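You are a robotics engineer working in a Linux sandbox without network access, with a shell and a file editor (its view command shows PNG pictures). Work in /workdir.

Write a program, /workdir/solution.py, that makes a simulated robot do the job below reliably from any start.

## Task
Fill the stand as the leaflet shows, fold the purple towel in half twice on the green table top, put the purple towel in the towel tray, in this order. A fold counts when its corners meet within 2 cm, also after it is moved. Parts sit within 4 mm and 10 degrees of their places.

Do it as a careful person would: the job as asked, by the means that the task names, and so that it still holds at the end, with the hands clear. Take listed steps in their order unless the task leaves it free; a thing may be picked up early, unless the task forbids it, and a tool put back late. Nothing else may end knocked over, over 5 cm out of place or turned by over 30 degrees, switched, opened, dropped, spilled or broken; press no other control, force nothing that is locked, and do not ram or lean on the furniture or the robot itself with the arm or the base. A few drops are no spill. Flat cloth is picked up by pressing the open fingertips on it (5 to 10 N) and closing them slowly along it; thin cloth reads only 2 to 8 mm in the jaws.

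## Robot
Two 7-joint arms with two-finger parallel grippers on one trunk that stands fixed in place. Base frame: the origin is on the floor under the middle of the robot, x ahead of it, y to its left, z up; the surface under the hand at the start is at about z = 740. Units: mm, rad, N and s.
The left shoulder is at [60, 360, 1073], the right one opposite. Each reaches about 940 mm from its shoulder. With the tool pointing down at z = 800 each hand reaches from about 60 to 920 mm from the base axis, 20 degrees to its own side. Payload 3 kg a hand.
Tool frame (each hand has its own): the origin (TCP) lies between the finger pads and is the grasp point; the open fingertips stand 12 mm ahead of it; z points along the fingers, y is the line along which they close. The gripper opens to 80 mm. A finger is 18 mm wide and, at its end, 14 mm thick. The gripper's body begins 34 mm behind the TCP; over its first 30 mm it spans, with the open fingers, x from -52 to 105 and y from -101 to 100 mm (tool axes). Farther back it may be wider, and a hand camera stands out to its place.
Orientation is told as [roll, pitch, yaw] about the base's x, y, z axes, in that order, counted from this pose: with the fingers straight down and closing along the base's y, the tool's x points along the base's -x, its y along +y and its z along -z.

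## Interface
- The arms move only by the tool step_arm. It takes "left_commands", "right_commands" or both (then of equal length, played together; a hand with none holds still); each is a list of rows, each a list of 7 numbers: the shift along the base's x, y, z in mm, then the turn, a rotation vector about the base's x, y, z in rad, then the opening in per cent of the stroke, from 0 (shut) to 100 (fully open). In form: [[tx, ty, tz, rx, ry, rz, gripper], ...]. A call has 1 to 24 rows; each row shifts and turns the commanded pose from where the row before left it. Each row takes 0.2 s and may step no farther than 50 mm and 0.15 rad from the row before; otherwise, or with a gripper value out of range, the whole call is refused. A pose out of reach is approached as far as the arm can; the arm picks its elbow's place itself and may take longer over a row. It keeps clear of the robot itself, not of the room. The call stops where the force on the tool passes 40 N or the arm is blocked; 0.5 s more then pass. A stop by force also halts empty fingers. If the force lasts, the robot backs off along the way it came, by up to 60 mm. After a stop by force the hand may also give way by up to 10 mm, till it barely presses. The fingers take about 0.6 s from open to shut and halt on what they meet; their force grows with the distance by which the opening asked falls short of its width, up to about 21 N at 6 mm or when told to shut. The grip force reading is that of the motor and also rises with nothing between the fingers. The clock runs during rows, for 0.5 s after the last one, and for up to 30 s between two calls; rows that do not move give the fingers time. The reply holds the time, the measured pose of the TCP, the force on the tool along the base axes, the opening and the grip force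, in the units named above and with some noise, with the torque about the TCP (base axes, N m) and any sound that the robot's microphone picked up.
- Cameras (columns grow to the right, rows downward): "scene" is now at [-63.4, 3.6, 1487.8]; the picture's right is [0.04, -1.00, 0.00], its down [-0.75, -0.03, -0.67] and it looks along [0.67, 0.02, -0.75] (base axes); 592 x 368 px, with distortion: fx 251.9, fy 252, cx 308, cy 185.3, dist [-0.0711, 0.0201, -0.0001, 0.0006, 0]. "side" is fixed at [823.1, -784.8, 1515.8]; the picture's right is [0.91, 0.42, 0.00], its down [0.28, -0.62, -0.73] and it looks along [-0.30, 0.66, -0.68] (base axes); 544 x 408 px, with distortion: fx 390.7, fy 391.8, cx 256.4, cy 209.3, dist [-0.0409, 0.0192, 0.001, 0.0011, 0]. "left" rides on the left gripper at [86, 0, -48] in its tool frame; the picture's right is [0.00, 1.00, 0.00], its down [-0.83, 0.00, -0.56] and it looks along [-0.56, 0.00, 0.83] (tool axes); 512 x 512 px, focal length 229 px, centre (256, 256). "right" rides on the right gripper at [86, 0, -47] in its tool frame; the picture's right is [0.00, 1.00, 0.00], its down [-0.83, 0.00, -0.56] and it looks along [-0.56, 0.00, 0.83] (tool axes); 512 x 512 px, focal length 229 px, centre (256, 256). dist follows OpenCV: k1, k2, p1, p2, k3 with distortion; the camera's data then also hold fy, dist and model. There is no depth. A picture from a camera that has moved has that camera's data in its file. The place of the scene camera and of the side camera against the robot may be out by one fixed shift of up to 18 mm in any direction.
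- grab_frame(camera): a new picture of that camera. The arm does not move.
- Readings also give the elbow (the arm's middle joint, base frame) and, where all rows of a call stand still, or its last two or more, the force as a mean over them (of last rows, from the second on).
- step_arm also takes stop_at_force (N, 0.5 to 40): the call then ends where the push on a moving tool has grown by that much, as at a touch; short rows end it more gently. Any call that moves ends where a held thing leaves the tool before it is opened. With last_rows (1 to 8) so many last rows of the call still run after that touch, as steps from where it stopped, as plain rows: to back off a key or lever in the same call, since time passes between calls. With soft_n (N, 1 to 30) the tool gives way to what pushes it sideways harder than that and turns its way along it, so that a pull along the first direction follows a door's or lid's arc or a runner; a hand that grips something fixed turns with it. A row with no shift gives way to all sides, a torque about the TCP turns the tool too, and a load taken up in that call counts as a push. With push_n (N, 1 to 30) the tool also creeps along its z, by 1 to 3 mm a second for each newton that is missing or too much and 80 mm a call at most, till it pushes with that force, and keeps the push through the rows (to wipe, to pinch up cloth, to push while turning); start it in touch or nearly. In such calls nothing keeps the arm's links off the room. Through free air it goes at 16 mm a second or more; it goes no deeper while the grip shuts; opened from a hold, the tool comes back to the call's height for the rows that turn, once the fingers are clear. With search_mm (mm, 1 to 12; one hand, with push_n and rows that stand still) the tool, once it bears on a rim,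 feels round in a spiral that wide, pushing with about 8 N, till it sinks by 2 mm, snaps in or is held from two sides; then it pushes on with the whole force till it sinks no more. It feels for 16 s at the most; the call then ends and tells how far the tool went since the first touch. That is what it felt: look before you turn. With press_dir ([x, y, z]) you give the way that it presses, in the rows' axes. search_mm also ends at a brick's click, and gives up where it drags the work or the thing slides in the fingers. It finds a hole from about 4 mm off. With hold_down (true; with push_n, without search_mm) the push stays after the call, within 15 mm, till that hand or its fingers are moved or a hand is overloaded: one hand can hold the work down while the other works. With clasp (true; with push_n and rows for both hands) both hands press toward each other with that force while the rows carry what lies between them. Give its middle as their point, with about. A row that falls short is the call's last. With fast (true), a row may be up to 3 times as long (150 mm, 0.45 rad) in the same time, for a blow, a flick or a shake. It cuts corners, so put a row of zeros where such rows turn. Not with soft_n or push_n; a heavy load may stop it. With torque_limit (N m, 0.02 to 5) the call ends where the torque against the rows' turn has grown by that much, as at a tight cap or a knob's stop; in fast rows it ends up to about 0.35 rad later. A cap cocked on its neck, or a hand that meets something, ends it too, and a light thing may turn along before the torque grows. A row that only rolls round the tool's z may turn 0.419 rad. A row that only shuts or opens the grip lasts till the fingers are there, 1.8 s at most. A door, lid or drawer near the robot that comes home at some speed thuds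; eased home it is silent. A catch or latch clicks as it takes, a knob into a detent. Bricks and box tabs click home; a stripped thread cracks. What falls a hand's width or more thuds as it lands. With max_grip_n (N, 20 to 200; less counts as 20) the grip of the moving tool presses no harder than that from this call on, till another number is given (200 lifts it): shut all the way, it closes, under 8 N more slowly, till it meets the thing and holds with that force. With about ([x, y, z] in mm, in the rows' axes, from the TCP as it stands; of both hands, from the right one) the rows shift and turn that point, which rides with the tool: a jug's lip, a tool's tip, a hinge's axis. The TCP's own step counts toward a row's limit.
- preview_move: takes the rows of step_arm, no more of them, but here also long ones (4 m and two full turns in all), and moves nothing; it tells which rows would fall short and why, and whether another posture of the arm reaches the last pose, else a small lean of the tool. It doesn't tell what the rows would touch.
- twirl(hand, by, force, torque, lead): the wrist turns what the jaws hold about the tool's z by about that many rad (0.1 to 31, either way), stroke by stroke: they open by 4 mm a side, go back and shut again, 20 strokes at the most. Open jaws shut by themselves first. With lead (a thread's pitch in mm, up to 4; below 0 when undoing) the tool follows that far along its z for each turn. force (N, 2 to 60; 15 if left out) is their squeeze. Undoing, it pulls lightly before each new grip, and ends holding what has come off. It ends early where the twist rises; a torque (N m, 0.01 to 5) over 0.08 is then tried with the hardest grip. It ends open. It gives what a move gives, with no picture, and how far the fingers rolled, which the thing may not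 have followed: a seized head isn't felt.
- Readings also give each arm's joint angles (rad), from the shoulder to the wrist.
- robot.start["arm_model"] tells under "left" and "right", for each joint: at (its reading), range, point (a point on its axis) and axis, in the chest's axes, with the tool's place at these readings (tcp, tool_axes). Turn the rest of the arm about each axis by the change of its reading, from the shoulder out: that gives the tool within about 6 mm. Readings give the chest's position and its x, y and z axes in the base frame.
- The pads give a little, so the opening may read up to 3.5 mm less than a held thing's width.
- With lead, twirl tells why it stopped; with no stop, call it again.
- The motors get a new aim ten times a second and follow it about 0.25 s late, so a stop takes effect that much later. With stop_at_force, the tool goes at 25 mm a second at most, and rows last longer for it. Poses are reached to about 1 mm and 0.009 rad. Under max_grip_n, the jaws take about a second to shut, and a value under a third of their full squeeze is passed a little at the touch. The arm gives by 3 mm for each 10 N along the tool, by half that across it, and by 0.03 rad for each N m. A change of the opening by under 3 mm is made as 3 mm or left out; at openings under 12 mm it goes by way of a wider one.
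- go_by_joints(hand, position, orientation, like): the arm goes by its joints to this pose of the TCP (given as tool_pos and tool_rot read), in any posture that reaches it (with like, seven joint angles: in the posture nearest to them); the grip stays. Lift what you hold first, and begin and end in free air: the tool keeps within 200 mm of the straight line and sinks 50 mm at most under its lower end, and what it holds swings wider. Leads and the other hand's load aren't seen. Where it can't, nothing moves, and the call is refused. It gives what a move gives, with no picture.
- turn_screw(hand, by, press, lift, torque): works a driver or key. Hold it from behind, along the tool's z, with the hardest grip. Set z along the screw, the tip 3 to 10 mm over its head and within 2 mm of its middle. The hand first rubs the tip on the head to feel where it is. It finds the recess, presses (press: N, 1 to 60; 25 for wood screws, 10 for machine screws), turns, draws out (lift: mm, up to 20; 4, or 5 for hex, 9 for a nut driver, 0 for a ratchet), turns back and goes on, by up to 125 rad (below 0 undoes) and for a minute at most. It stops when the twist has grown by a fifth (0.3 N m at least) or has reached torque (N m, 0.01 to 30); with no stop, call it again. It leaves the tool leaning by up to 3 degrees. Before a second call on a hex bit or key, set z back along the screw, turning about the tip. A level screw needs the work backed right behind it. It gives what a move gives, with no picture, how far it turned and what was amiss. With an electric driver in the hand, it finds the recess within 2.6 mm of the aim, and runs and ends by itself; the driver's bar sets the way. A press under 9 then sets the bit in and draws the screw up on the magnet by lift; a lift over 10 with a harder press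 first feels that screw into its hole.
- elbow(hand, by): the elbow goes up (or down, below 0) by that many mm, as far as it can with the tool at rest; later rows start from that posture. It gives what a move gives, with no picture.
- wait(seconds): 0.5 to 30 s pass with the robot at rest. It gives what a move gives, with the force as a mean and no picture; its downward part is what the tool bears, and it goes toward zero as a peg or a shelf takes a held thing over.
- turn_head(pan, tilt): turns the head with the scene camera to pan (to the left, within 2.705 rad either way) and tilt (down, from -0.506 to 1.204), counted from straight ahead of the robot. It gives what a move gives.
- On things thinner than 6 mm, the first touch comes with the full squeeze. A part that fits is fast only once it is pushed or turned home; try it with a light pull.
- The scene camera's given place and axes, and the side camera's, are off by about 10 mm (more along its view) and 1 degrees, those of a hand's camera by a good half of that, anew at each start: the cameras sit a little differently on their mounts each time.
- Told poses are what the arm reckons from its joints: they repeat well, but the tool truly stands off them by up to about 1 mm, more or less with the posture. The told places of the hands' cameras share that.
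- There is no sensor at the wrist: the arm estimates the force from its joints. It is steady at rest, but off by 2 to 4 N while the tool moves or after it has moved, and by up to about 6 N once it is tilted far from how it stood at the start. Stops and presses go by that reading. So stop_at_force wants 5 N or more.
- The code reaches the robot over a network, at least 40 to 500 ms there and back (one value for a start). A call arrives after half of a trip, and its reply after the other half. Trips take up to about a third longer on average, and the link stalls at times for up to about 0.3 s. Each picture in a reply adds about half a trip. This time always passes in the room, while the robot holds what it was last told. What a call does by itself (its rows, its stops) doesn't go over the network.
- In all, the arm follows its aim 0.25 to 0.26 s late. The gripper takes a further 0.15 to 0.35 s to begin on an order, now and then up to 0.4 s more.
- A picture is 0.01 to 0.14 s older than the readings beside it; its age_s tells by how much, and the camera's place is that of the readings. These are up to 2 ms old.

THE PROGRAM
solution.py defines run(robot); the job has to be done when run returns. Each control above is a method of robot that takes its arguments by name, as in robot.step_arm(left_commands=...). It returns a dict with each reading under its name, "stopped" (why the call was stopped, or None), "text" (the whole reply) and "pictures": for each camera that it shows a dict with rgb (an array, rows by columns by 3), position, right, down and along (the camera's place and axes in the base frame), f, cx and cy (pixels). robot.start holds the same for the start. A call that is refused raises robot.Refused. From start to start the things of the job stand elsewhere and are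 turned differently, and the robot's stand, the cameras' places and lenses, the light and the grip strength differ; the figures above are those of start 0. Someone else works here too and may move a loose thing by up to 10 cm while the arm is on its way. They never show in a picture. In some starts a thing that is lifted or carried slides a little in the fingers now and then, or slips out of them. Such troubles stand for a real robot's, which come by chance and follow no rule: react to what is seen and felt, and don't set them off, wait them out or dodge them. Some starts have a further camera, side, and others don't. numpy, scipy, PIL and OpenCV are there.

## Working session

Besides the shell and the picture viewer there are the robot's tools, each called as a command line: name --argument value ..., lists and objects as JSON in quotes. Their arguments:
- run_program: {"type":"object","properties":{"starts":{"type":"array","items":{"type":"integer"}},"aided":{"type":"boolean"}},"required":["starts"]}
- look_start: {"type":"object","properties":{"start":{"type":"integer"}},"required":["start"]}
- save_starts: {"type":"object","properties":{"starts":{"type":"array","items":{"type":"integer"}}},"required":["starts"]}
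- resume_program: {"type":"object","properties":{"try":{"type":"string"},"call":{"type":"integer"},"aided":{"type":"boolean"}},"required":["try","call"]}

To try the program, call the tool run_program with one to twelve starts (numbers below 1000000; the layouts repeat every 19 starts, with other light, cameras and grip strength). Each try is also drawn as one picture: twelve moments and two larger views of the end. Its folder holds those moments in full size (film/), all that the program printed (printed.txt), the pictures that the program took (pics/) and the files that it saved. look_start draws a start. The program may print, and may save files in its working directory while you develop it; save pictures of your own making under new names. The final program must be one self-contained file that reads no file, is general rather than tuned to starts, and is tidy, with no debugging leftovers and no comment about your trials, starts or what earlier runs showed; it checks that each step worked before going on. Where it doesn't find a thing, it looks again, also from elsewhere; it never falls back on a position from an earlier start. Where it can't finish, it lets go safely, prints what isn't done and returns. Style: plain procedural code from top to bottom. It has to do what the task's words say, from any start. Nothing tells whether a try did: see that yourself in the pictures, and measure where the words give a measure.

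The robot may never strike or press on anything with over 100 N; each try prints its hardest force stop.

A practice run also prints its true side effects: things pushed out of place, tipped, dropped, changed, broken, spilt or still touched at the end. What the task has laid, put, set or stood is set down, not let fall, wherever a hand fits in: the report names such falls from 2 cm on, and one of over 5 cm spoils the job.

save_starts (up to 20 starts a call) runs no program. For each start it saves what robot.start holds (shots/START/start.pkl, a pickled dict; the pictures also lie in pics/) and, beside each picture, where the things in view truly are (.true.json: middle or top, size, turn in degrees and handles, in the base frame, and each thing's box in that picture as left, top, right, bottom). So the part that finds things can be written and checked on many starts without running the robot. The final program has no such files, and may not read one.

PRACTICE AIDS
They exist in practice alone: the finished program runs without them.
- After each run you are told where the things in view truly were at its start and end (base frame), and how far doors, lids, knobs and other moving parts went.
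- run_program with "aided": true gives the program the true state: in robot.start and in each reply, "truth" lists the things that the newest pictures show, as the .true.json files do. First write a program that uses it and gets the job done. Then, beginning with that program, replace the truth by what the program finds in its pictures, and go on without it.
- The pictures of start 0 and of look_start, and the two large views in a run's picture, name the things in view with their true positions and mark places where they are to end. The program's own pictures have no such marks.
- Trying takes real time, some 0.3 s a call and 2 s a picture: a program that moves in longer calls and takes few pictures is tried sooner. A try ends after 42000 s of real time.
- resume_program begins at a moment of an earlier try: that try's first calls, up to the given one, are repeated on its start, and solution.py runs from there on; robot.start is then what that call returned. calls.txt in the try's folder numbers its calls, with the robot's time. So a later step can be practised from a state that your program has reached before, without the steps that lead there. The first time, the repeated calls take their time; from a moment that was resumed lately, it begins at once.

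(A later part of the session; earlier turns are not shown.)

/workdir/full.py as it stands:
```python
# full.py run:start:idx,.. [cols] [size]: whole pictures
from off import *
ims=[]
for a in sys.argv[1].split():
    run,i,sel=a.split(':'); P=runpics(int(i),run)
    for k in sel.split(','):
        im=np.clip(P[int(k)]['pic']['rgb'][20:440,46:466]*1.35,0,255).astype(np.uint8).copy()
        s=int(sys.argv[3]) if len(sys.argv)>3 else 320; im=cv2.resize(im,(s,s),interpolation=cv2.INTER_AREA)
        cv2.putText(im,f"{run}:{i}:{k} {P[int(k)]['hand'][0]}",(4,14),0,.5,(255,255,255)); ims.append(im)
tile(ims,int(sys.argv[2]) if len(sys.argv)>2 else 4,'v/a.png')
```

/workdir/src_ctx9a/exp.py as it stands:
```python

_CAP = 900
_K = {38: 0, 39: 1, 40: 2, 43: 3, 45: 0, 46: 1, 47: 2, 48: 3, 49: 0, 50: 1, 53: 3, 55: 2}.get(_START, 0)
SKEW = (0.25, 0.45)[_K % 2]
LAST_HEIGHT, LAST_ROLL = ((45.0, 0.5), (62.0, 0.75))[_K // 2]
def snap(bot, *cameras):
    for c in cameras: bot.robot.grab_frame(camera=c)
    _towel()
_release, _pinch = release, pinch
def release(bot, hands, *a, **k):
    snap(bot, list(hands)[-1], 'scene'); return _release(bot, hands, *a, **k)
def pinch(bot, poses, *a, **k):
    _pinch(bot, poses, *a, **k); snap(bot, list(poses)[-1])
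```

resume_program --try "034_start50" --call 199 --aided true

```text
start 50: the program ran to its end; ended at 468 s after 21 calls; force stops 0; side effects: none; picture: runs/042_start50/film.png
truly, at the start (base frame, mm): guest stand middle [561.0, 299.0, 751.0], turned -79.0 degrees; guest beaker middle [383.0, 213.0, 778.0], turned 125.0 degrees; small shampoo bottle middle [571.0, 80.0, 778.0], turned -26.0 degrees; small bath foam bottle middle [625.0, 8.0, 778.0], turned 130.0 degrees; small lotion bottle middle [741.0, 168.0, 778.0], turned 42.0 degrees; guest soap middle [444.0, 67.0, 751.0], turned -154.0 degrees; purple towel middle [576.0, -147.0, 760.0], its own corners [[460.0, -173.0, 743.0], [541.0, -231.0, 763.0], [712.0, -233.0, 743.0], [488.0, -190.0, 784.0]], 26% lying open; green table top top [715.0, -150.0, 740.0], turned -90.0 degrees; towel tray top [561.0, -456.0, 744.0], turned -88.0 degrees; towel tray middle [561.0, -456.0, 752.0], turned -88.0 degrees; guest stand leaflet middle [932.0, 97.0, 873.0], turned -92.0 degrees
truly, at the end (base frame, mm): guest stand middle [561.0, 299.0, 751.0], turned -79.0 degrees; guest beaker middle [624.0, 309.0, 784.0], turned 141.0 degrees; small shampoo bottle middle [546.0, 340.0, 784.0], turned -2.0 degrees; small bath foam bottle middle [554.0, 298.0, 784.0], turned 168.0 degrees; small lotion bottle middle [563.0, 256.0, 784.0], turned 10.0 degrees; guest soap middle [496.0, 286.0, 757.0], turned -79.0 degrees; purple towel middle [563.0, -446.0, 755.0], its own corners [[458.0, -393.0, 747.0], [443.0, -386.0, 753.0], [446.0, -395.0, 760.0], [451.0, -397.0, 766.0]], 27% lying open; green table top top [715.0, -150.0, 740.0], turned -90.0 degrees; towel tray top [561.0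, -456.0, 744.0], turned -88.0 degrees; towel tray middle [561.0, -456.0, 752.0], turned -88.0 degrees
```

resume_program --try "034_start50" --call 199 --aided true

```text
start 50: the program ran to its end; ended at 468 s after 21 calls; force stops 0; side effects: none; picture: runs/043_start50/film.png
truly, at the start (base frame, mm): guest stand middle [561.0, 299.0, 751.0], turned -79.0 degrees; guest beaker middle [383.0, 213.0, 778.0], turned 125.0 degrees; small shampoo bottle middle [571.0, 80.0, 778.0], turned -26.0 degrees; small bath foam bottle middle [625.0, 8.0, 778.0], turned 130.0 degrees; small lotion bottle middle [741.0, 168.0, 778.0], turned 42.0 degrees; guest soap middle [444.0, 67.0, 751.0], turned -154.0 degrees; purple towel middle [576.0, -147.0, 760.0], its own corners [[460.0, -173.0, 743.0], [541.0, -231.0, 763.0], [712.0, -233.0, 743.0], [488.0, -190.0, 784.0]], 26% lying open; green table top top [715.0, -150.0, 740.0], turned -90.0 degrees; towel tray top [561.0, -456.0, 744.0], turned -88.0 degrees; towel tray middle [561.0, -456.0, 752.0], turned -88.0 degrees; guest stand leaflet middle [932.0, 97.0, 873.0], turned -92.0 degrees
truly, at the end (base frame, mm): guest stand middle [561.0, 299.0, 751.0], turned -79.0 degrees; guest beaker middle [624.0, 309.0, 784.0], turned 141.0 degrees; small shampoo bottle middle [546.0, 340.0, 784.0], turned -2.0 degrees; small bath foam bottle middle [554.0, 298.0, 784.0], turned 168.0 degrees; small lotion bottle middle [563.0, 256.0, 784.0], turned 10.0 degrees; guest soap middle [496.0, 286.0, 757.0], turned -79.0 degrees; purple towel middle [525.0, -455.0, 757.0], its own corners [[453.0, -396.0, 752.0], [416.0, -392.0, 747.0], [412.0, -397.0, 768.0], [421.0, -395.0, 771.0]], 26%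 lying open; green table top top [715.0, -150.0, 740.0], turned -90.0 degrees; towel tray top [561.0, -456.0, 744.0], turned -88.0 degrees; towel tray middle [561.0, -456.0, 752.0], turned -88.0 degrees
```

resume_program --try "034_start50" --call 199 --aided true

```text
start 50: the program ran to its end; ended at 468 s after 21 calls; force stops 0; side effects: none; picture: runs/044_start50/film.png
truly, at the start (base frame, mm): guest stand middle [561.0, 299.0, 751.0], turned -79.0 degrees; guest beaker middle [383.0, 213.0, 778.0], turned 125.0 degrees; small shampoo bottle middle [571.0, 80.0, 778.0], turned -26.0 degrees; small bath foam bottle middle [625.0, 8.0, 778.0], turned 130.0 degrees; small lotion bottle middle [741.0, 168.0, 778.0], turned 42.0 degrees; guest soap middle [444.0, 67.0, 751.0], turned -154.0 degrees; purple towel middle [576.0, -147.0, 760.0], its own corners [[460.0, -173.0, 743.0], [541.0, -231.0, 763.0], [712.0, -233.0, 743.0], [488.0, -190.0, 784.0]], 26% lying open; green table top top [715.0, -150.0, 740.0], turned -90.0 degrees; towel tray top [561.0, -456.0, 744.0], turned -88.0 degrees; towel tray middle [561.0, -456.0, 752.0], turned -88.0 degrees; guest stand leaflet middle [932.0, 97.0, 873.0], turned -92.0 degrees
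truly, at the end (base frame, mm): guest stand middle [561.0, 299.0, 751.0], turned -79.0 degrees; guest beaker middle [624.0, 309.0, 784.0], turned 141.0 degrees; small shampoo bottle middle [546.0, 340.0, 784.0], turned -2.0 degrees; small bath foam bottle middle [554.0, 298.0, 784.0], turned 168.0 degrees; small lotion bottle middle [563.0, 256.0, 784.0], turned 10.0 degrees; guest soap middle [496.0, 286.0, 757.0], turned -79.0 degrees; purple towel middle [559.0, -451.0, 761.0], its own corners [[463.0, -382.0, 749.0], [457.0, -383.0, 757.0], [457.0, -386.0, 763.0], [470.0, -383.0, 767.0]], 23% lying open; green table top top [715.0, -150.0, 740.0], turned -90.0 degrees; towel tray top [561.0, -456.0, 744.0], turned -88.0 degrees; towel tray middle [561.0, -456.0, 752.0], turned -88.0 degrees
```

resume_program --try "034_start50" --call 199 --aided true

```text
start 50: the program ran to its end; ended at 466 s after 21 calls; force stops 0; side effects: none; picture: runs/045_start50/film.png
truly, at the start (base frame, mm): guest stand middle [561.0, 299.0, 751.0], turned -79.0 degrees; guest beaker middle [383.0, 213.0, 778.0], turned 125.0 degrees; small shampoo bottle middle [571.0, 80.0, 778.0], turned -26.0 degrees; small bath foam bottle middle [625.0, 8.0, 778.0], turned 130.0 degrees; small lotion bottle middle [741.0, 168.0, 778.0], turned 42.0 degrees; guest soap middle [444.0, 67.0, 751.0], turned -154.0 degrees; purple towel middle [576.0, -147.0, 760.0], its own corners [[460.0, -173.0, 743.0], [541.0, -231.0, 763.0], [712.0, -233.0, 743.0], [488.0, -190.0, 784.0]], 26% lying open; green table top top [715.0, -150.0, 740.0], turned -90.0 degrees; towel tray top [561.0, -456.0, 744.0], turned -88.0 degrees; towel tray middle [561.0, -456.0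, 752.0], turned -88.0 degrees; guest stand leaflet middle [932.0, 97.0, 873.0], turned -92.0 degrees
truly, at the end (base frame, mm): guest stand middle [561.0, 299.0, 751.0], turned -79.0 degrees; guest beaker middle [624.0, 309.0, 784.0], turned 141.0 degrees; small shampoo bottle middle [546.0, 340.0, 784.0], turned -2.0 degrees; small bath foam bottle middle [554.0, 298.0, 784.0], turned 168.0 degrees; small lotion bottle middle [563.0, 256.0, 784.0], turned 10.0 degrees; guest soap middle [496.0, 286.0, 757.0], turned -79.0 degrees; purple towel middle [592.0, -349.0, 755.0], its own corners [[621.0, -151.0, 743.0], [628.0, -144.0, 754.0], [461.0, -402.0, 751.0], [472.0, -401.0, 755.0]], 42% lying open; green table top top [715.0, -150.0, 740.0], turned -90.0 degrees; towel tray top [561.0, -456.0, 744.0], turned -88.0 degrees; towel tray middle [561.0, -456.0, 752.0], turned -88.0 degrees
```

```bash
cd /workdir; for r in 041 042 043 044 045; do echo $r; tail -4 runs/${r}_start50/rep.txt; done; python3 full.py "037:50:2,4,6,8 038:50:6,8 041:50:2,8 042:50:8 043:50:8 044:50:8 045:50:8" 6 310
```

```text
041
pinch al -18 -1 +14 +5 | ac -5 +2 +6 -3 | z +63 +61 +19 +11 | max 34 g12.5
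hang  al -40 -10 +24 +27 | ac -20 +3 +10 +8 | z +222 +252 +226 +214 | max 73 g12.0
laid  al -36 +12 +16 +7 | ac -14 +5 +4 +5 | z +90 +81 +44 +36 | max 55 g12.0
end   al -10 +4 +7 -2 | ac -1 -1 +4 -2 | z +25 +21 +15 +7 | max 17 g67.8
042
pinch al -10 -3 +11 +2 | ac -6 +4 +4 -2 | z +59 +58 +22 +11 | max 23 g12.3
hang  al -17 -10 +14 +12 | ac -5 +1 +6 -3 | z +254 +259 +228 +211 | max 33 g11.4
laid  al -4 +4 +5 -5 | ac -4 +1 +7 -4 | z +73 +71 +34 +20 | max 15 g11.2
end   al -1 +4 +6 -8 | ac -4 -2 +7 -1 | z +26 +20 +13 +7 | max 17 g67.6
043
pinch al -5 +4 +7 -7 | ac +0 -8 +5 +3 | z +57 +56 +10 +5 | max 15 g12.0
hang  al -21 +1 +9 +11 | ac -2 -6 +11 -2 | z +248 +247 +215 +195 | max 33 g10.4
laid  al -7 +8 +6 -7 | ac +2 -6 +7 -3 | z +86 +80 +44 +34 | max 17 g10.3
end   al +4 +14 +9 -27 | ac +0 -2 +3 -2 | z +31 +28 +7 +12 | max 41 g68.4
044
pinch al -10 +3 +3 +4 | ac -8 -0 +8 -1 | z +32 +17 +10 +3 | max 20 g17.5
hang  al +5 +7 +1 -13 | ac -26 -8 +13 +20 | z +160 +144 +138 +131 | max 49 g12.5
laid  al -3 +7 +2 -5 | ac -5 -1 +4 +3 | z +48 +35 +14 +7 | max 13 g12.2
end   al -8 +5 +5 -1 | ac +0 -2 +1 +1 | z +27 +23 +17 +9 | max 13 g67.6
045
pinch al -14 -0 +10 +4 | ac -4 -4 +8 +0 | z +53 +30 +17 +3 | max 27 g8.2
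hang  al -48 -24 +33 +39 | ac -127 -125 +130 +121 | z +240 +230 +14 +3 | max 269 g7.2
laid  al +61 +75 -72 -65 | ac -123 -127 +129 +121 | z +70 +42 +14 +3 | max 295 g7.2
end   al +78 +89 -87 -80 | ac -124 -124 +128 +121 | z +15 +11 +14 +3 | max 307 g68.4
```

View /workdir/v/a.png

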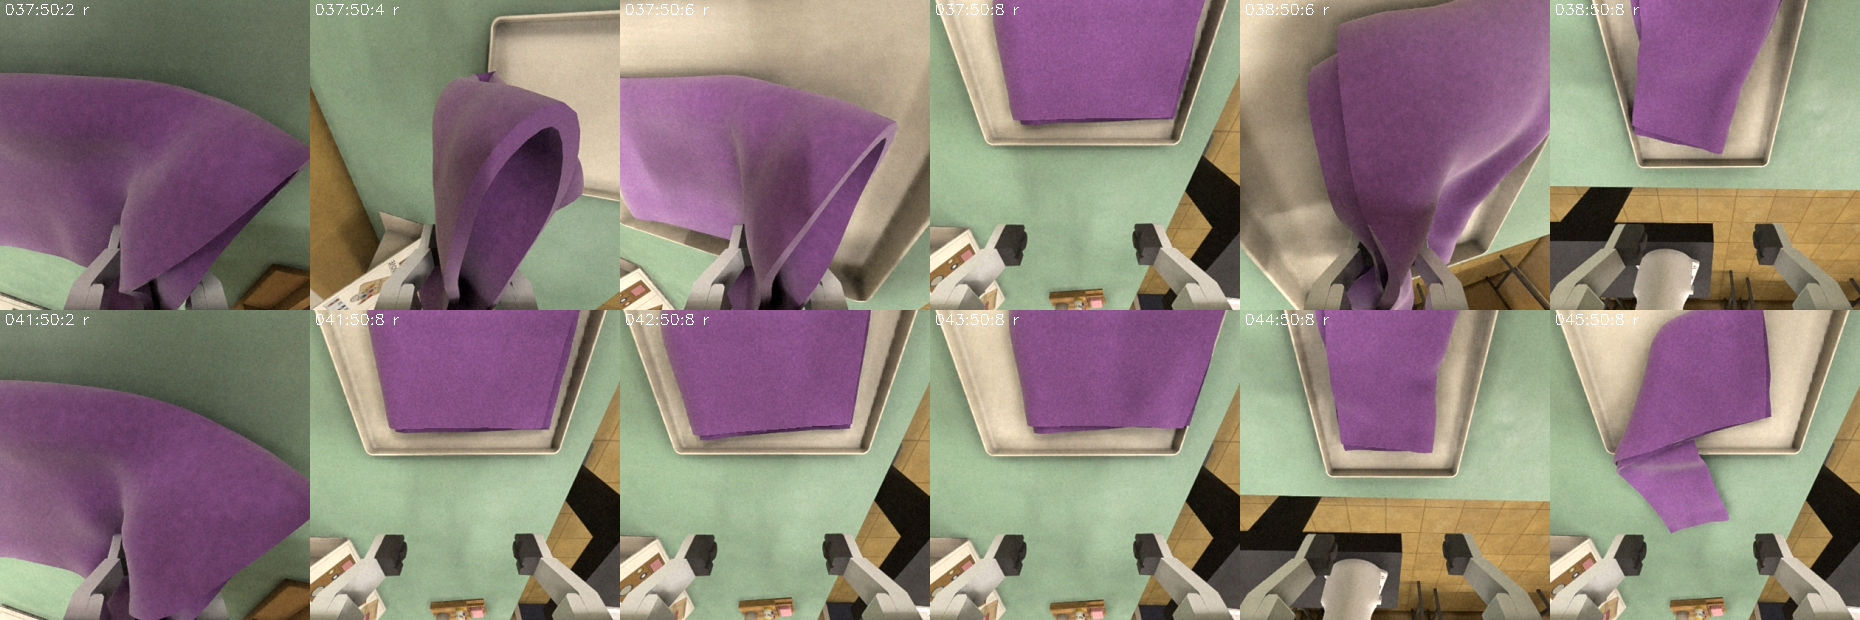

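```bash
cd /workdir; wc -l src/*.py; cat src/p1_move.py; cat src/p9_run.py
```

```text
  100 src/dev.py
   53 src/exp.py
  220 src/p1_move.py
  355 src/p2_see.py
  472 src/p3_stand.py
  425 src/p4_spread.py
  195 src/p5_fold.py
   25 src/p9_run.py
   14 src/state.py
 1859 total
"""Fill the guest stand, fold the purple towel twice and lay it in the towel tray.

Lengths are in mm and angles in rad, in the robot's base frame. A tool pose is
[x, y, z, yaw, pitch, roll]; the place of a thing on the table is [x, y, yaw].
"""
from itertools import permutations, product
from types import SimpleNamespace

import cv2
import numpy as np
from scipy.ndimage import binary_dilation, binary_fill_holes, gaussian_filter1d, map_coordinates, minimum_filter1d
from scipy.optimize import least_squares
from scipy.spatial.transform import Rotation

TABLE = 740.0
HANDS = ("left", "right")
SIDE = {"left": 1, "right": -1}
OTHER = {"left": "right", "right": "left"}
TOOL_DOWN = np.diag([-1.0, 1.0, -1.0])
CAMERA_IN_TOOL = np.array([86.0, 0.0, -48.0])
STROKE = 80.0
TRAVEL = TABLE + 135


class Unfinished(Exception):
    """A step could not be done."""


# ---------------------------------------------------------------- geometry

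def unit(vector):
    return vector / max(np.linalg.norm(vector), 1e-9)


def heading(angle):
    return np.array([np.cos(angle), np.sin(angle)])


def bearing(vector):
    return float(np.arctan2(vector[1], vector[0]))


def near_angle(angle, reference, period=2 * np.pi):
    """The angle, shifted by whole periods to lie nearest to the reference."""
    return reference + (angle - reference + period / 2) % period - period / 2


def turned(points, yaw):
    """Points (2-D or 3-D) turned about the vertical."""
    points = np.array(points, float)
    cos, sin = np.cos(yaw), np.sin(yaw)
    points[..., :2] = points[..., :2] @ np.array([[cos, sin], [-sin, cos]])
    return points


def placed(points, place):
    """Points of a thing's own frame, in the base frame when it stands at the place."""
    points = turned(points, place[2])
    points[..., :2] += place[:2]
    return points


def at_height(points, z):
    points = np.asarray(points, float)
    return np.concatenate([points, np.full(points.shape[:-1] + (1,), z)], axis=-1)


def lattice(*axes):
    return np.stack(np.meshgrid(*axes, indexing="ij"), axis=-1).reshape(-1, len(axes)).astype(float)


def pose_at(xy, z, yaw, pitch=0.0, roll=0.0):
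    return np.array([xy[0], xy[1], z, yaw, pitch, roll], float)


def raised(pose, by):
    return pose + np.array([0, 0, by, 0, 0, 0])


def shifted(pose, by):
    return pose + np.r_[by, 0, 0, 0, 0]


def at_level(pose, z):
    return raised(pose, z - pose[2])


def tool_axes(pose):
    return Rotation.from_euler("xyz", pose[[5, 4, 3]]).as_matrix() @ TOOL_DOWN


# ---------------------------------------------------------------- the arms

def shoulder(hand):
    return np.array([60.0, 360.0 * SIDE[hand], 1073.0])


def middle_yaw(hand, xy):
    """The tool's yaw with the last joint in the middle of its range."""
    return bearing(xy[:2] - shoulder(hand)[:2]) - SIDE[hand] * np.pi / 4


def wrist_yaw(hand, xy, yaw):
    return near_angle(yaw, middle_yaw(hand, xy))


def reach_margin(hand, pose):
    """How far the wrist is from being stretched out or folded up; below 0 is out of reach."""
    along = tool_axes(pose)[:, 2]
    back = shoulder(hand) - (pose[:3] - 207 * along)
    distance = np.hypot(back @ along, np.linalg.norm(back - (back @ along) * along) - 88)
    return min(712 - distance, distance - 215)


def tool_pose(bot, hand):
    roll, pitch, yaw = bot.reply[hand + "_tool_rot"]
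    last_joint = bot.reply[hand + "_joint angles"][6]
    position = np.array(bot.reply[hand + "_tool_pos"], float)
    expected = middle_yaw(hand, position) + SIDE[hand] * (last_joint + np.pi / 4)
    return np.r_[position, near_angle(yaw, expected), pitch, roll]


def finger_gap(bot, hand):
    return bot.reply[hand + "_finger_gap"]


def rows_along(start, poses, openings):
    """The rows of step_arm that lead from the start through the poses."""
    rows = []
    for pose, opening in zip(poses, openings):
        turn = Rotation.from_matrix(tool_axes(pose) @ tool_axes(start).T).as_rotvec()
        rows.append([float(v) for v in (*(pose[:3] - start[:3]), *turn, 100 * opening / STROKE)])
        start = pose
    return rows


def send(bot, rows, **options):
    """Play each hand's rows; tells whether all of them ran."""
    count = len(next(iter(rows.values())))
    for hand in rows:
        bot.opening[hand] = rows[hand][-1][6] * STROKE / 100
    for first in range(0, count, 24):
        commands = {hand + "_commands": rows[hand][first:first + 24] for hand in rows}
        bot.reply = bot.robot.step_arm(**commands, **options)
        if bot.reply["stopped"]:
            return False
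    return True


def move(bot, ways, step=45.0, opening=None, **options):
    """Lead each hand in `ways` through its pose or poses, starting and ending gently."""
    ways = {hand: np.vstack([tool_pose(bot, hand), way]) for hand, way in ways.items()}
    legs = np.max([np.maximum(np.linalg.norm(np.diff(way[:, :3], axis=0), axis=1) / step,
                              np.linalg.norm(np.diff(way[:, 3:], axis=0), axis=1) / 0.125)
                   for way in ways.values()], axis=0)
    marks = np.r_[0, np.cumsum(legs + 1e-6)]
    if marks[-1] > 2.1:
        speeds = np.r_[0.35, 0.7, np.ones(int(np.ceil(marks[-1] - 2.1))), 0.7, 0.35]
    else:
        speeds = np.ones(int(np.ceil(marks[-1])))
    times = np.cumsum(speeds) / speeds.sum() * marks[-1]
    rows = {}
    for hand, way in ways.items():
        poses = np.array([np.interp(times, marks, column) for column in way.T]).T
        gap = bot.opening[hand] if opening is None else opening
        rows[hand] = rows_along(way[0], poses, [gap] * len(poses))
    return send(bot, rows, **options)


def set_fingers(bot, hands, openings, shift=(0.0, 0.0), **options):
    """Give the fingers these openings row by row, while the hands shift by so much in each."""
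    rows = [[*map(float, shift), 0.0, 0.0, 0.0, 0.0, 100 * float(opening) / STROKE] for opening in openings]
    return send(bot, {hand: rows for hand in hands}, **options)


def arrived(bot, hand, pose, within=4.0):
    now = tool_pose(bot, hand)
    return np.linalg.norm(now[:3] - pose[:3]) < within and np.abs(now[3:] - pose[3:]).max() < 0.05


def can_follow(bot, ways):
    """Asks the robot whether the hands can go through their poses from where they are."""
    commands = {}
    for hand, way in ways.items():
        way = np.vstack([tool_pose(bot, hand), way])
        poses = [a + (b - a) * share for a, b in zip(way, way[1:]) for share in (0.34, 0.67, 1.0)]
        commands[hand + "_commands"] = rows_along(way[0], poses, [bot.opening[hand]] * len(poses))
    try:
        return "fall short" not in bot.robot.preview_move(**commands)["text"]
    except bot.robot.Refused:
        return False


def rest_pose(hand):
    return pose_at((360, 540 * SIDE[hand]), 1090, 0.0)


def travel(bot, goals, level=TRAVEL, opening=None):
    """Take empty hands up, across and down to their goals; a hand in the other's way goes first."""
    for hand in goals if len(goals) == 2 else ():
        if SIDE[hand] * (tool_pose(bot, hand)[1] - goals[OTHER[hand]][1]) < 200:
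            travel(bot, {hand: at_level(goals[hand], max(goals[hand][2], level))}, level, opening)
    ways = {}
    for hand, goal in goals.items():
        now = tool_pose(bot, hand)
        ways[hand] = [at_level(now, max(now[2], level)), at_level(goal, max(goal[2], level)), goal]
    move(bot, ways, opening=opening)
    for hand, goal in goals.items():
        if not arrived(bot, hand, goal):
            move(bot, {hand: ways[hand][1:]})
    return all(arrived(bot, hand, goal) for hand, goal in goals.items())


def park(bot, hands):
    """Take empty hands out of the way."""
    goals = {hand: rest_pose(hand) for hand in hands if not arrived(bot, hand, rest_pose(hand))}
    if goals:
        travel(bot, goals)


# ---------------------------------------------------------------- the job

def begin(robot):
    bot = SimpleNamespace(robot=robot, reply=robot.start, opening={hand: STROKE for hand in HANDS},
                          table_tone={hand: np.array([-0.13, -0.23, 4.87]) for hand in HANDS},
                          mount_error={hand: np.zeros(6) for hand in HANDS})
    scene = SimpleNamespace(table=None, stand=STAND, tray=TRAY, leaflet=LEAFLET, parts=leaflet_parts(),
                            towel=np.zeros((0, 3)), crease_side=None, flipper=None)
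    for part in scene.parts:
        part.place, part.stance, part.seated, part.lift = None, part.stances[0], False, 0.0
    return bot, scene


def run(robot):
    bot, scene = begin(robot)
    steps = [(look_round, "finding the things"), (fill_stand, "filling the stand"),
             (fold_and_stow, "folding the towel and putting it in the tray"), (fill_stand, "a last look at the stand")]
    try:
        while steps:
            steps[0][0](bot, scene)
            steps.pop(0)
    except (Unfinished, robot.Refused) as trouble:
        print(f"Stopped: {trouble}. Not done: {'; '.join(name for _, name in steps)}.")
        give_up_hold(bot)
    park(bot, HANDS)
```

```bash
cd /workdir; cat src/p5_fold.py; cat src/exp.py
```

```text
# ---------------------------------------------------------------- folding the towel

SKEW = 0.25
HEM_GAP = 50.0
CREASE_GAP = 70.0
FLIP_BEYOND = 4.0
TRAY_ROLL = 0.0


def folds_shown(towel):
    """How often the towel lies folded in half with its layers even; 0 for any other shape."""
    for folds, size in ((1, STRIP), (2, PACKET)):
        if np.all(np.abs(towel.size - size) < (9, 14)) and raggedness(towel) < 18:
            return folds
    return 0


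def layered_ways(ends, forward, hang, roll, last_roll=0.6):
    """Ways that lay hanging layers down evenly: the hands roll against the bend that would stagger them."""
    ways = {hand: drape_way(end, forward, hang) for hand, end in ends.items()}
    for way in ways.values():
        way[:, 5] = roll_toward(way[0], -forward) * np.minimum((way[:, 2] - TABLE) / 82, [roll] * 4 + [last_roll])
        way[0, 2] += 8
    return ways


def way_forward(ways):
    way = next(iter(ways.values()))
    return unit(way[-1, :2] - way[0, :2])


def lay_fits(ways, points, gap):
    """Whether the hands keep clear of the points along their ways and as they open at the end."""
    opened = {hand: shifted(way[-1], (gap / 2 - 4) * way_forward(ways)) for hand, way in ways.items()}
    return hands_fit(opened, points, 3, gap + 8) and ways_fit(ways, points, 5, 20)


def choose_lay(bot, scene, options, gap):
    """The first pair of picks and ways that the hands can follow clear of other things, or None."""
    points = obstacles(scene)
    for picks, ways in options:
        if lay_fits(ways, points, gap):
            park(bot, set(HANDS) - set(ways))
            if can_follow(bot, {hand: [picks[hand], at_level(picks[hand], way[0, 2]), *way] for hand, way in ways.items()}):
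                return picks, ways
    return None


def lay_layers(bot, scene, ways, gap):
    """Lift what the hands hold until it hangs free, lay it down along the ways and let go."""
    lifts = {hand: [at_level(tool_pose(bot, hand), way[0, 2] + 10), way[0]] for hand, way in ways.items()}
    if set(ways) <= set(holding(bot)) and move(bot, lifts, step=25):
        move(bot, {hand: way[1:] for hand, way in ways.items()}, step=20)
        scene.crease_side = way_forward(ways)
        scene.towel = np.array([at_height((way[2, :2] + way[-1, :2]) / 2, TABLE) for way in ways.values()])
        if all(arrived(bot, hand, way[-1], 10) for hand, way in ways.items()):
            release(bot, ways, scene.crease_side, gap)


def strip_ways(mat, lead, span, roll):
    """Ways that lay the towel, hanging from its middle line, on the mat with that line forward (lead 1) or backward."""
    return layered_ways(edge_poses(mat, 53 * lead, span, TABLE + 40), lead * heading(mat[2]), 128, roll)


def flip_way(own_end, other_end, crease_side):
    """The pose to pinch one end of the strip, and then the way over to its other end."""
    along, half = unit(other_end - own_end), np.linalg.norm(other_end - own_end) / 2
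    middle, yaw = (own_end + other_end) / 2 - 12 * crease_side, near_angle(bearing(along) - np.pi / 2, 0.0, np.pi)
    way = [pose_at(middle - (half + 5 - HEM_GAP / 2) * along, TABLE + 18, yaw)]
    ahead = roll_toward(way[0], along)
    way[0][5] = 0.12 * ahead
    for angle in np.radians([12, 30, 60, 90, 120, 145, 162, 174]):
        radius = (half + 5 - HEM_GAP) * (1 - 0.1 * np.sin(angle) ** 2 - 0.05 * abs(np.sin(2 * angle)))
        height = 10 + radius * np.sin(angle)
        roll = np.clip(np.pi / 2 - angle, *np.array([-1, 1]) * min(0.5, height / 75))
        tips = pose_at(middle + (FLIP_BEYOND * angle / np.pi - radius * np.cos(angle)) * along, TABLE + height,
                       yaw, 0.0, roll * ahead)
        way.append(tips - np.r_[12 * tool_axes(tips)[:, 2], 0, 0, 0])
    return np.array(way)


def flip_fits(hand, way, points, room):
    opened = shifted(way[-1], 26 * way_forward({hand: way}))
    return hands_fit({hand: opened}, points, room, 68) and ways_fit({hand: way[:-1]}, points, room, HEM_GAP)


def crease_poses(crease, side, points):
    """Poses of the right hand across the folded towel's crease, with the outer finger on the table beyond it."""
    spot, yaw = crease - (CREASE_GAP / 2 - 6) * side, bearing(side) - np.pi / 2
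    poses = [pose_at(spot, TABLE + 24, wrist_yaw("right", spot, yaw + turn), 0.0, roll)
             for turn, roll in ((0.0, -0.2), (np.pi, 0.2))]
    return [pose for pose in sorted(poses, key=lambda pose: abs(pose[3])) if hands_fit({"right": pose}, points, 5, CREASE_GAP)]


def flipping_hand(mat, points):
    """The hand that can fold a strip that lies about on the mat, so that it can be taken up then; or None."""
    for hand in HANDS[::-1]:
        side = SIDE[hand] * heading(mat[2] + np.pi / 2)
        ways = (flip_way(mat[:2] + half * side, mat[:2] - half * side, 1.5 * lead * heading(mat[2]))
                for half in (STRIP[1] / 2 + 14, STRIP[1] / 2) for lead in (-1, 1))
        if all(flip_fits(hand, way, points, 6) for way in ways) and crease_poses(mat[:2] + (20, 20), side, points):
            return hand
    return None


def fold_lengthwise(bot, scene, towel):
    """Lift the towel by the middles of its short hems, so that its halves hang side by side, and lay it down.

    The hands pinch a little askew. That shifts the upper half toward the end that will stay on the table,
    which makes up for its shorter way round the inside of the next fold.
    """
    hems = hem_poses(scene, towel)
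    span = np.linalg.norm(hems["left"][:2] - hems["right"][:2]) + 2
    mat = choose_mat(scene, *STRIP, STRIP[1], lambda mat, points: (
        lay_fits(strip_ways(mat, -1, span, 1.1), points, PINCH_GAP) and flipping_hand(mat, points)))
    scene.flipper = flipping_hand(mat, obstacles(scene))
    options = (({hand: pose - [0, 0, 0, lead * SIDE[scene.flipper] * SKEW, 0, 0] for hand, pose in hems.items()},
                strip_ways(mat, lead, span, roll)) for roll in (1.1, 0.8, 0.4) for lead in (-1, 1))
    plan = choose_lay(bot, scene, options, PINCH_GAP)
    if plan:
        pinch(bot, plan[0], FOLD_GAP)
        lay_layers(bot, scene, plan[1], PINCH_GAP)
    return bool(plan)


def fold_crosswise(bot, scene, strip):
    """Pinch up one end of the strip and lay it over onto the other."""
    hand = scene.flipper
    own_end, other_end = rectangle_corners(strip).mean(axis=1)[::-SIDE[hand]]
    way, along = flip_way(own_end, other_end, scene.crease_side), unit(other_end - own_end)
    if not flip_fits(hand, way, obstacles(scene), 1):
        return False
    park(bot, [OTHER[hand]])
    pinch(bot, {hand: way[0]}, HEM_GAP, along)
    if holding(bot) and move(bot, {hand: way[1:-1]}, step=22) and move(bot, {hand: way[-1]}, step=12):
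        release(bot, [hand], along, 60, draw_back=0)
        scene.crease_side, scene.towel = -along, at_height([other_end - 110 * along], TABLE)
    return True


# ---------------------------------------------------------------- putting the towel in the tray

def tray_options(scene, picks, side):
    """Picks, and ways that lay the towel along the tray with the same face up; cramped ways come last."""
    along = heading(scene.tray.place[2] + np.pi / 2)
    for most_shift, last_roll, pick, forward in product((1, 45), (0.55, 0.3), picks, sorted((along, -along), key=tuple)):
        spot = scene.tray.place[:2] + 64 * forward
        end = pose_at(spot, TRAY_FLOOR + 48, wrist_yaw("right", spot, pick[3] + bearing(forward) - bearing(side)))
        way = layered_ways({"right": end}, forward, 207, TRAY_ROLL, last_roll)["right"]
        shift = within_reach("right", way[0]) - way[0]
        if np.linalg.norm(shift) < most_shift:
            way[:2] += shift
            yield {"right": pick}, {"right": way}


def carry_to_tray(bot, scene, packet):
    """Take all four layers at the crease, look whether the tray is still in its place and lay them in it."""
    side = heading(near_angle(packet.place[2] + np.pi / 2, bearing(scene.crease_side), np.pi))
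    picks = crease_poses(packet.place[:2] + packet.size[1] / 2 * side, side, obstacles(scene))
    plan = choose_lay(bot, scene, tray_options(scene, picks, side), 44)
    if not plan:
        return False
    picks, ways = plan
    pinch(bot, picks, CREASE_GAP)
    now, start = tool_pose(bot, "right"), ways["right"][0]
    hanging = pose_at(now[:2] - 110 * side, start[2] + 40, now[3])
    over_tray = pose_at(start[:2], hanging[2], start[3])
    if holding(bot) and move(bot, {"right": [raised(now, 60), hanging, over_tray]}, step=24):
        planned_for = scene.tray.place
        follow_furnishings(scene, [look(bot, "right")])
        if scene.tray.place is not planned_for:
            plan = choose_lay(bot, scene, tray_options(scene, [over_tray], way_forward(ways)), 44)
        if plan:
            lay_layers(bot, scene, plan[1], 44)
    return True


def lies_in_tray(scene, towel):
    return inside(towel.outline, scene.tray.place, 110, 150).all()


def fold_and_stow(bot, scene):
    """Take the next step with the towel and look at it, until it lies folded twice in the tray."""
    folds = 0
    for _ in range(16):
        towel = towel if folds else spread_towel(bot, scene)
        tried = (fold_lengthwise, fold_crosswise, carry_to_tray)[folds](bot, scene, towel)
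        give_up_hold(bot)
        towel = see_towel(bot, scene, TABLE + (7, 12, 16)[folds])
        folds = min(folds_shown(towel), folds + 1) if tried else 0
        if folds == 2 and lies_in_tray(scene, towel):
            return
    raise Unfinished("the towel does not lie folded in the tray")

_V = {
 37: dict(mode='hem', off=15, gap=64),
 38: dict(mode='side', off=30, gap=64),
 39: dict(mode='hem', off=15, gap=44),
 41: dict(mode='hem', off=15, gap=72, roll=-0.5),
 42: dict(mode='hem', off=32, gap=66, roll=-0.2, last=36, last_roll=0.45, drag=50),
 43: dict(mode='hem', off=15, gap=78, roll=-0.2, share=0.0, margin=10),
 44: dict(mode='side', off=8, gap=64, roll=-0.3, drag=50, hang=125),
 45: dict(mode='hem', off=15, gap=72, roll=-0.2, pick_roll=0.45, last_roll=0.45, last=42),
}
def report(tag, along, across, *cameras):
    for c in cameras: _D['bot'].robot.grab_frame(camera=c)
    C = np.array(_D['truth']['purple towel']['own_corners'], float)[[3, 2, 1, 0]]
    R = C - C.mean(axis=0); f = lambda v: ' '.join(f'{x:+.0f}' for x in v)
    d = np.linalg.norm(R[:, None, :2] - R[None, :, :2], axis=2).max()
    with open('rep.txt', 'a') as o: print(tag, 'al', f(R[:, :2] @ along), '| ac', f(R[:, :2] @ across), '| z', f(C[:, 2] - TABLE), f'| max {d:.0f} g{finger_gap(_D["bot"], "right")}', file=o)

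def carry(bot, scene, packet, along, across, mode, off, gap, margin=5, pick_roll=0.2, roll=0.3, last_roll=0.3, last=48, drag=35, share=1.0, hang=None):
    half = packet.size / 2
    if mode == 'hem': edge, out, depth = half[1] * along + off * across, along, 228
    if mode == 'side': edge, out, depth = half[0] * across + off * along, across, 138
    if mode == 'corner': edge, out, depth = (half[0] - 8) * across + (half[1] - 8) * along, unit(0.8 * across + along), 250
    spot = packet.place[:2] + edge - (gap / 2 - margin) * out
    yaw = wrist_yaw('right', spot, near_angle(bearing(out) - np.pi / 2, 0.6, np.pi))
    pick = pose_at(spot, TABLE + 24, yaw); pick[5] = pick_roll * roll_toward(pick, -out)
    park(bot, ['left'])
    pinch(bot, {'right': pick}, gap, -out * share); report('pinch', along, across, 'right', 'scene')
    now = tool_pose(bot, 'right')
    turn = near_angle(scene.tray.place[2] + np.pi / 2 - bearing(along), 0, np.pi)
    along2, across2, out2 = (turned(v, turn) for v in (along, across, out))
    hang = hang or depth - gap + margin + 24
    end = pose_at(scene.tray.place[:2] + turned(now[:2] - packet.place[:2], turn) + (last - 35) * out2, TRAY_FLOOR + last, yaw + turn)
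    run = hang + drag - last
    way = np.array([at_level(shifted(end, -back * out2), TRAY_FLOOR + h) for back, h in
                    ((run + 15, hang + 34), (run, hang), (run - 0.3 * hang, 0.88 * hang), (run - 0.55 * hang, 0.7 * hang))] + [end])
    way[:, 5] = roll_toward(end, -out2) * np.array([roll] * 4 + [last_roll])
    hanging = pose_at(now[:2] - 0.5 * hang * out, way[0, 2] + 20, now[3])
    move(bot, {'right': [raised(now, 0.25 * hang), hanging, at_level(way[0], hanging[2]), way[0]]}, step=24); report('hang ', along2, across2, 'right', 'scene')
    move(bot, {'right': way[1:]}, step=20); report('laid ', along2, across2, 'right', 'scene')
    release(bot, ['right'], out2, 60, draw_back=0)
    move(bot, {'right': within_reach('right', camera_over(at_height(scene.tray.place[:2], TABLE), pose_at((0, 0), 0, end[3], 0.0), 260))})
    report('end  ', along2, across2, 'right')

def dev_run(robot):
    bot, scene = restore(robot)
    packet = towel_shape(scene, [look(bot, h) for h in HANDS], TABLE + 12)
    c = np.array(_D['truth']['purple towel']['own_corners'])[:, :2].mean(axis=0) - packet.place[:2]
    along, across = heading(packet.place[2] + np.pi / 2), heading(packet.place[2])
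    along, across = along * np.sign(along @ c), across * np.sign(across @ c)
    if _TRY == 37: print({k: v for k, v in _D['truth']['purple towel'].items() if k != 'own_corners'})
    report('start', along, across)
    carry(bot, scene, packet, along, across, **_V[_TRY])
```

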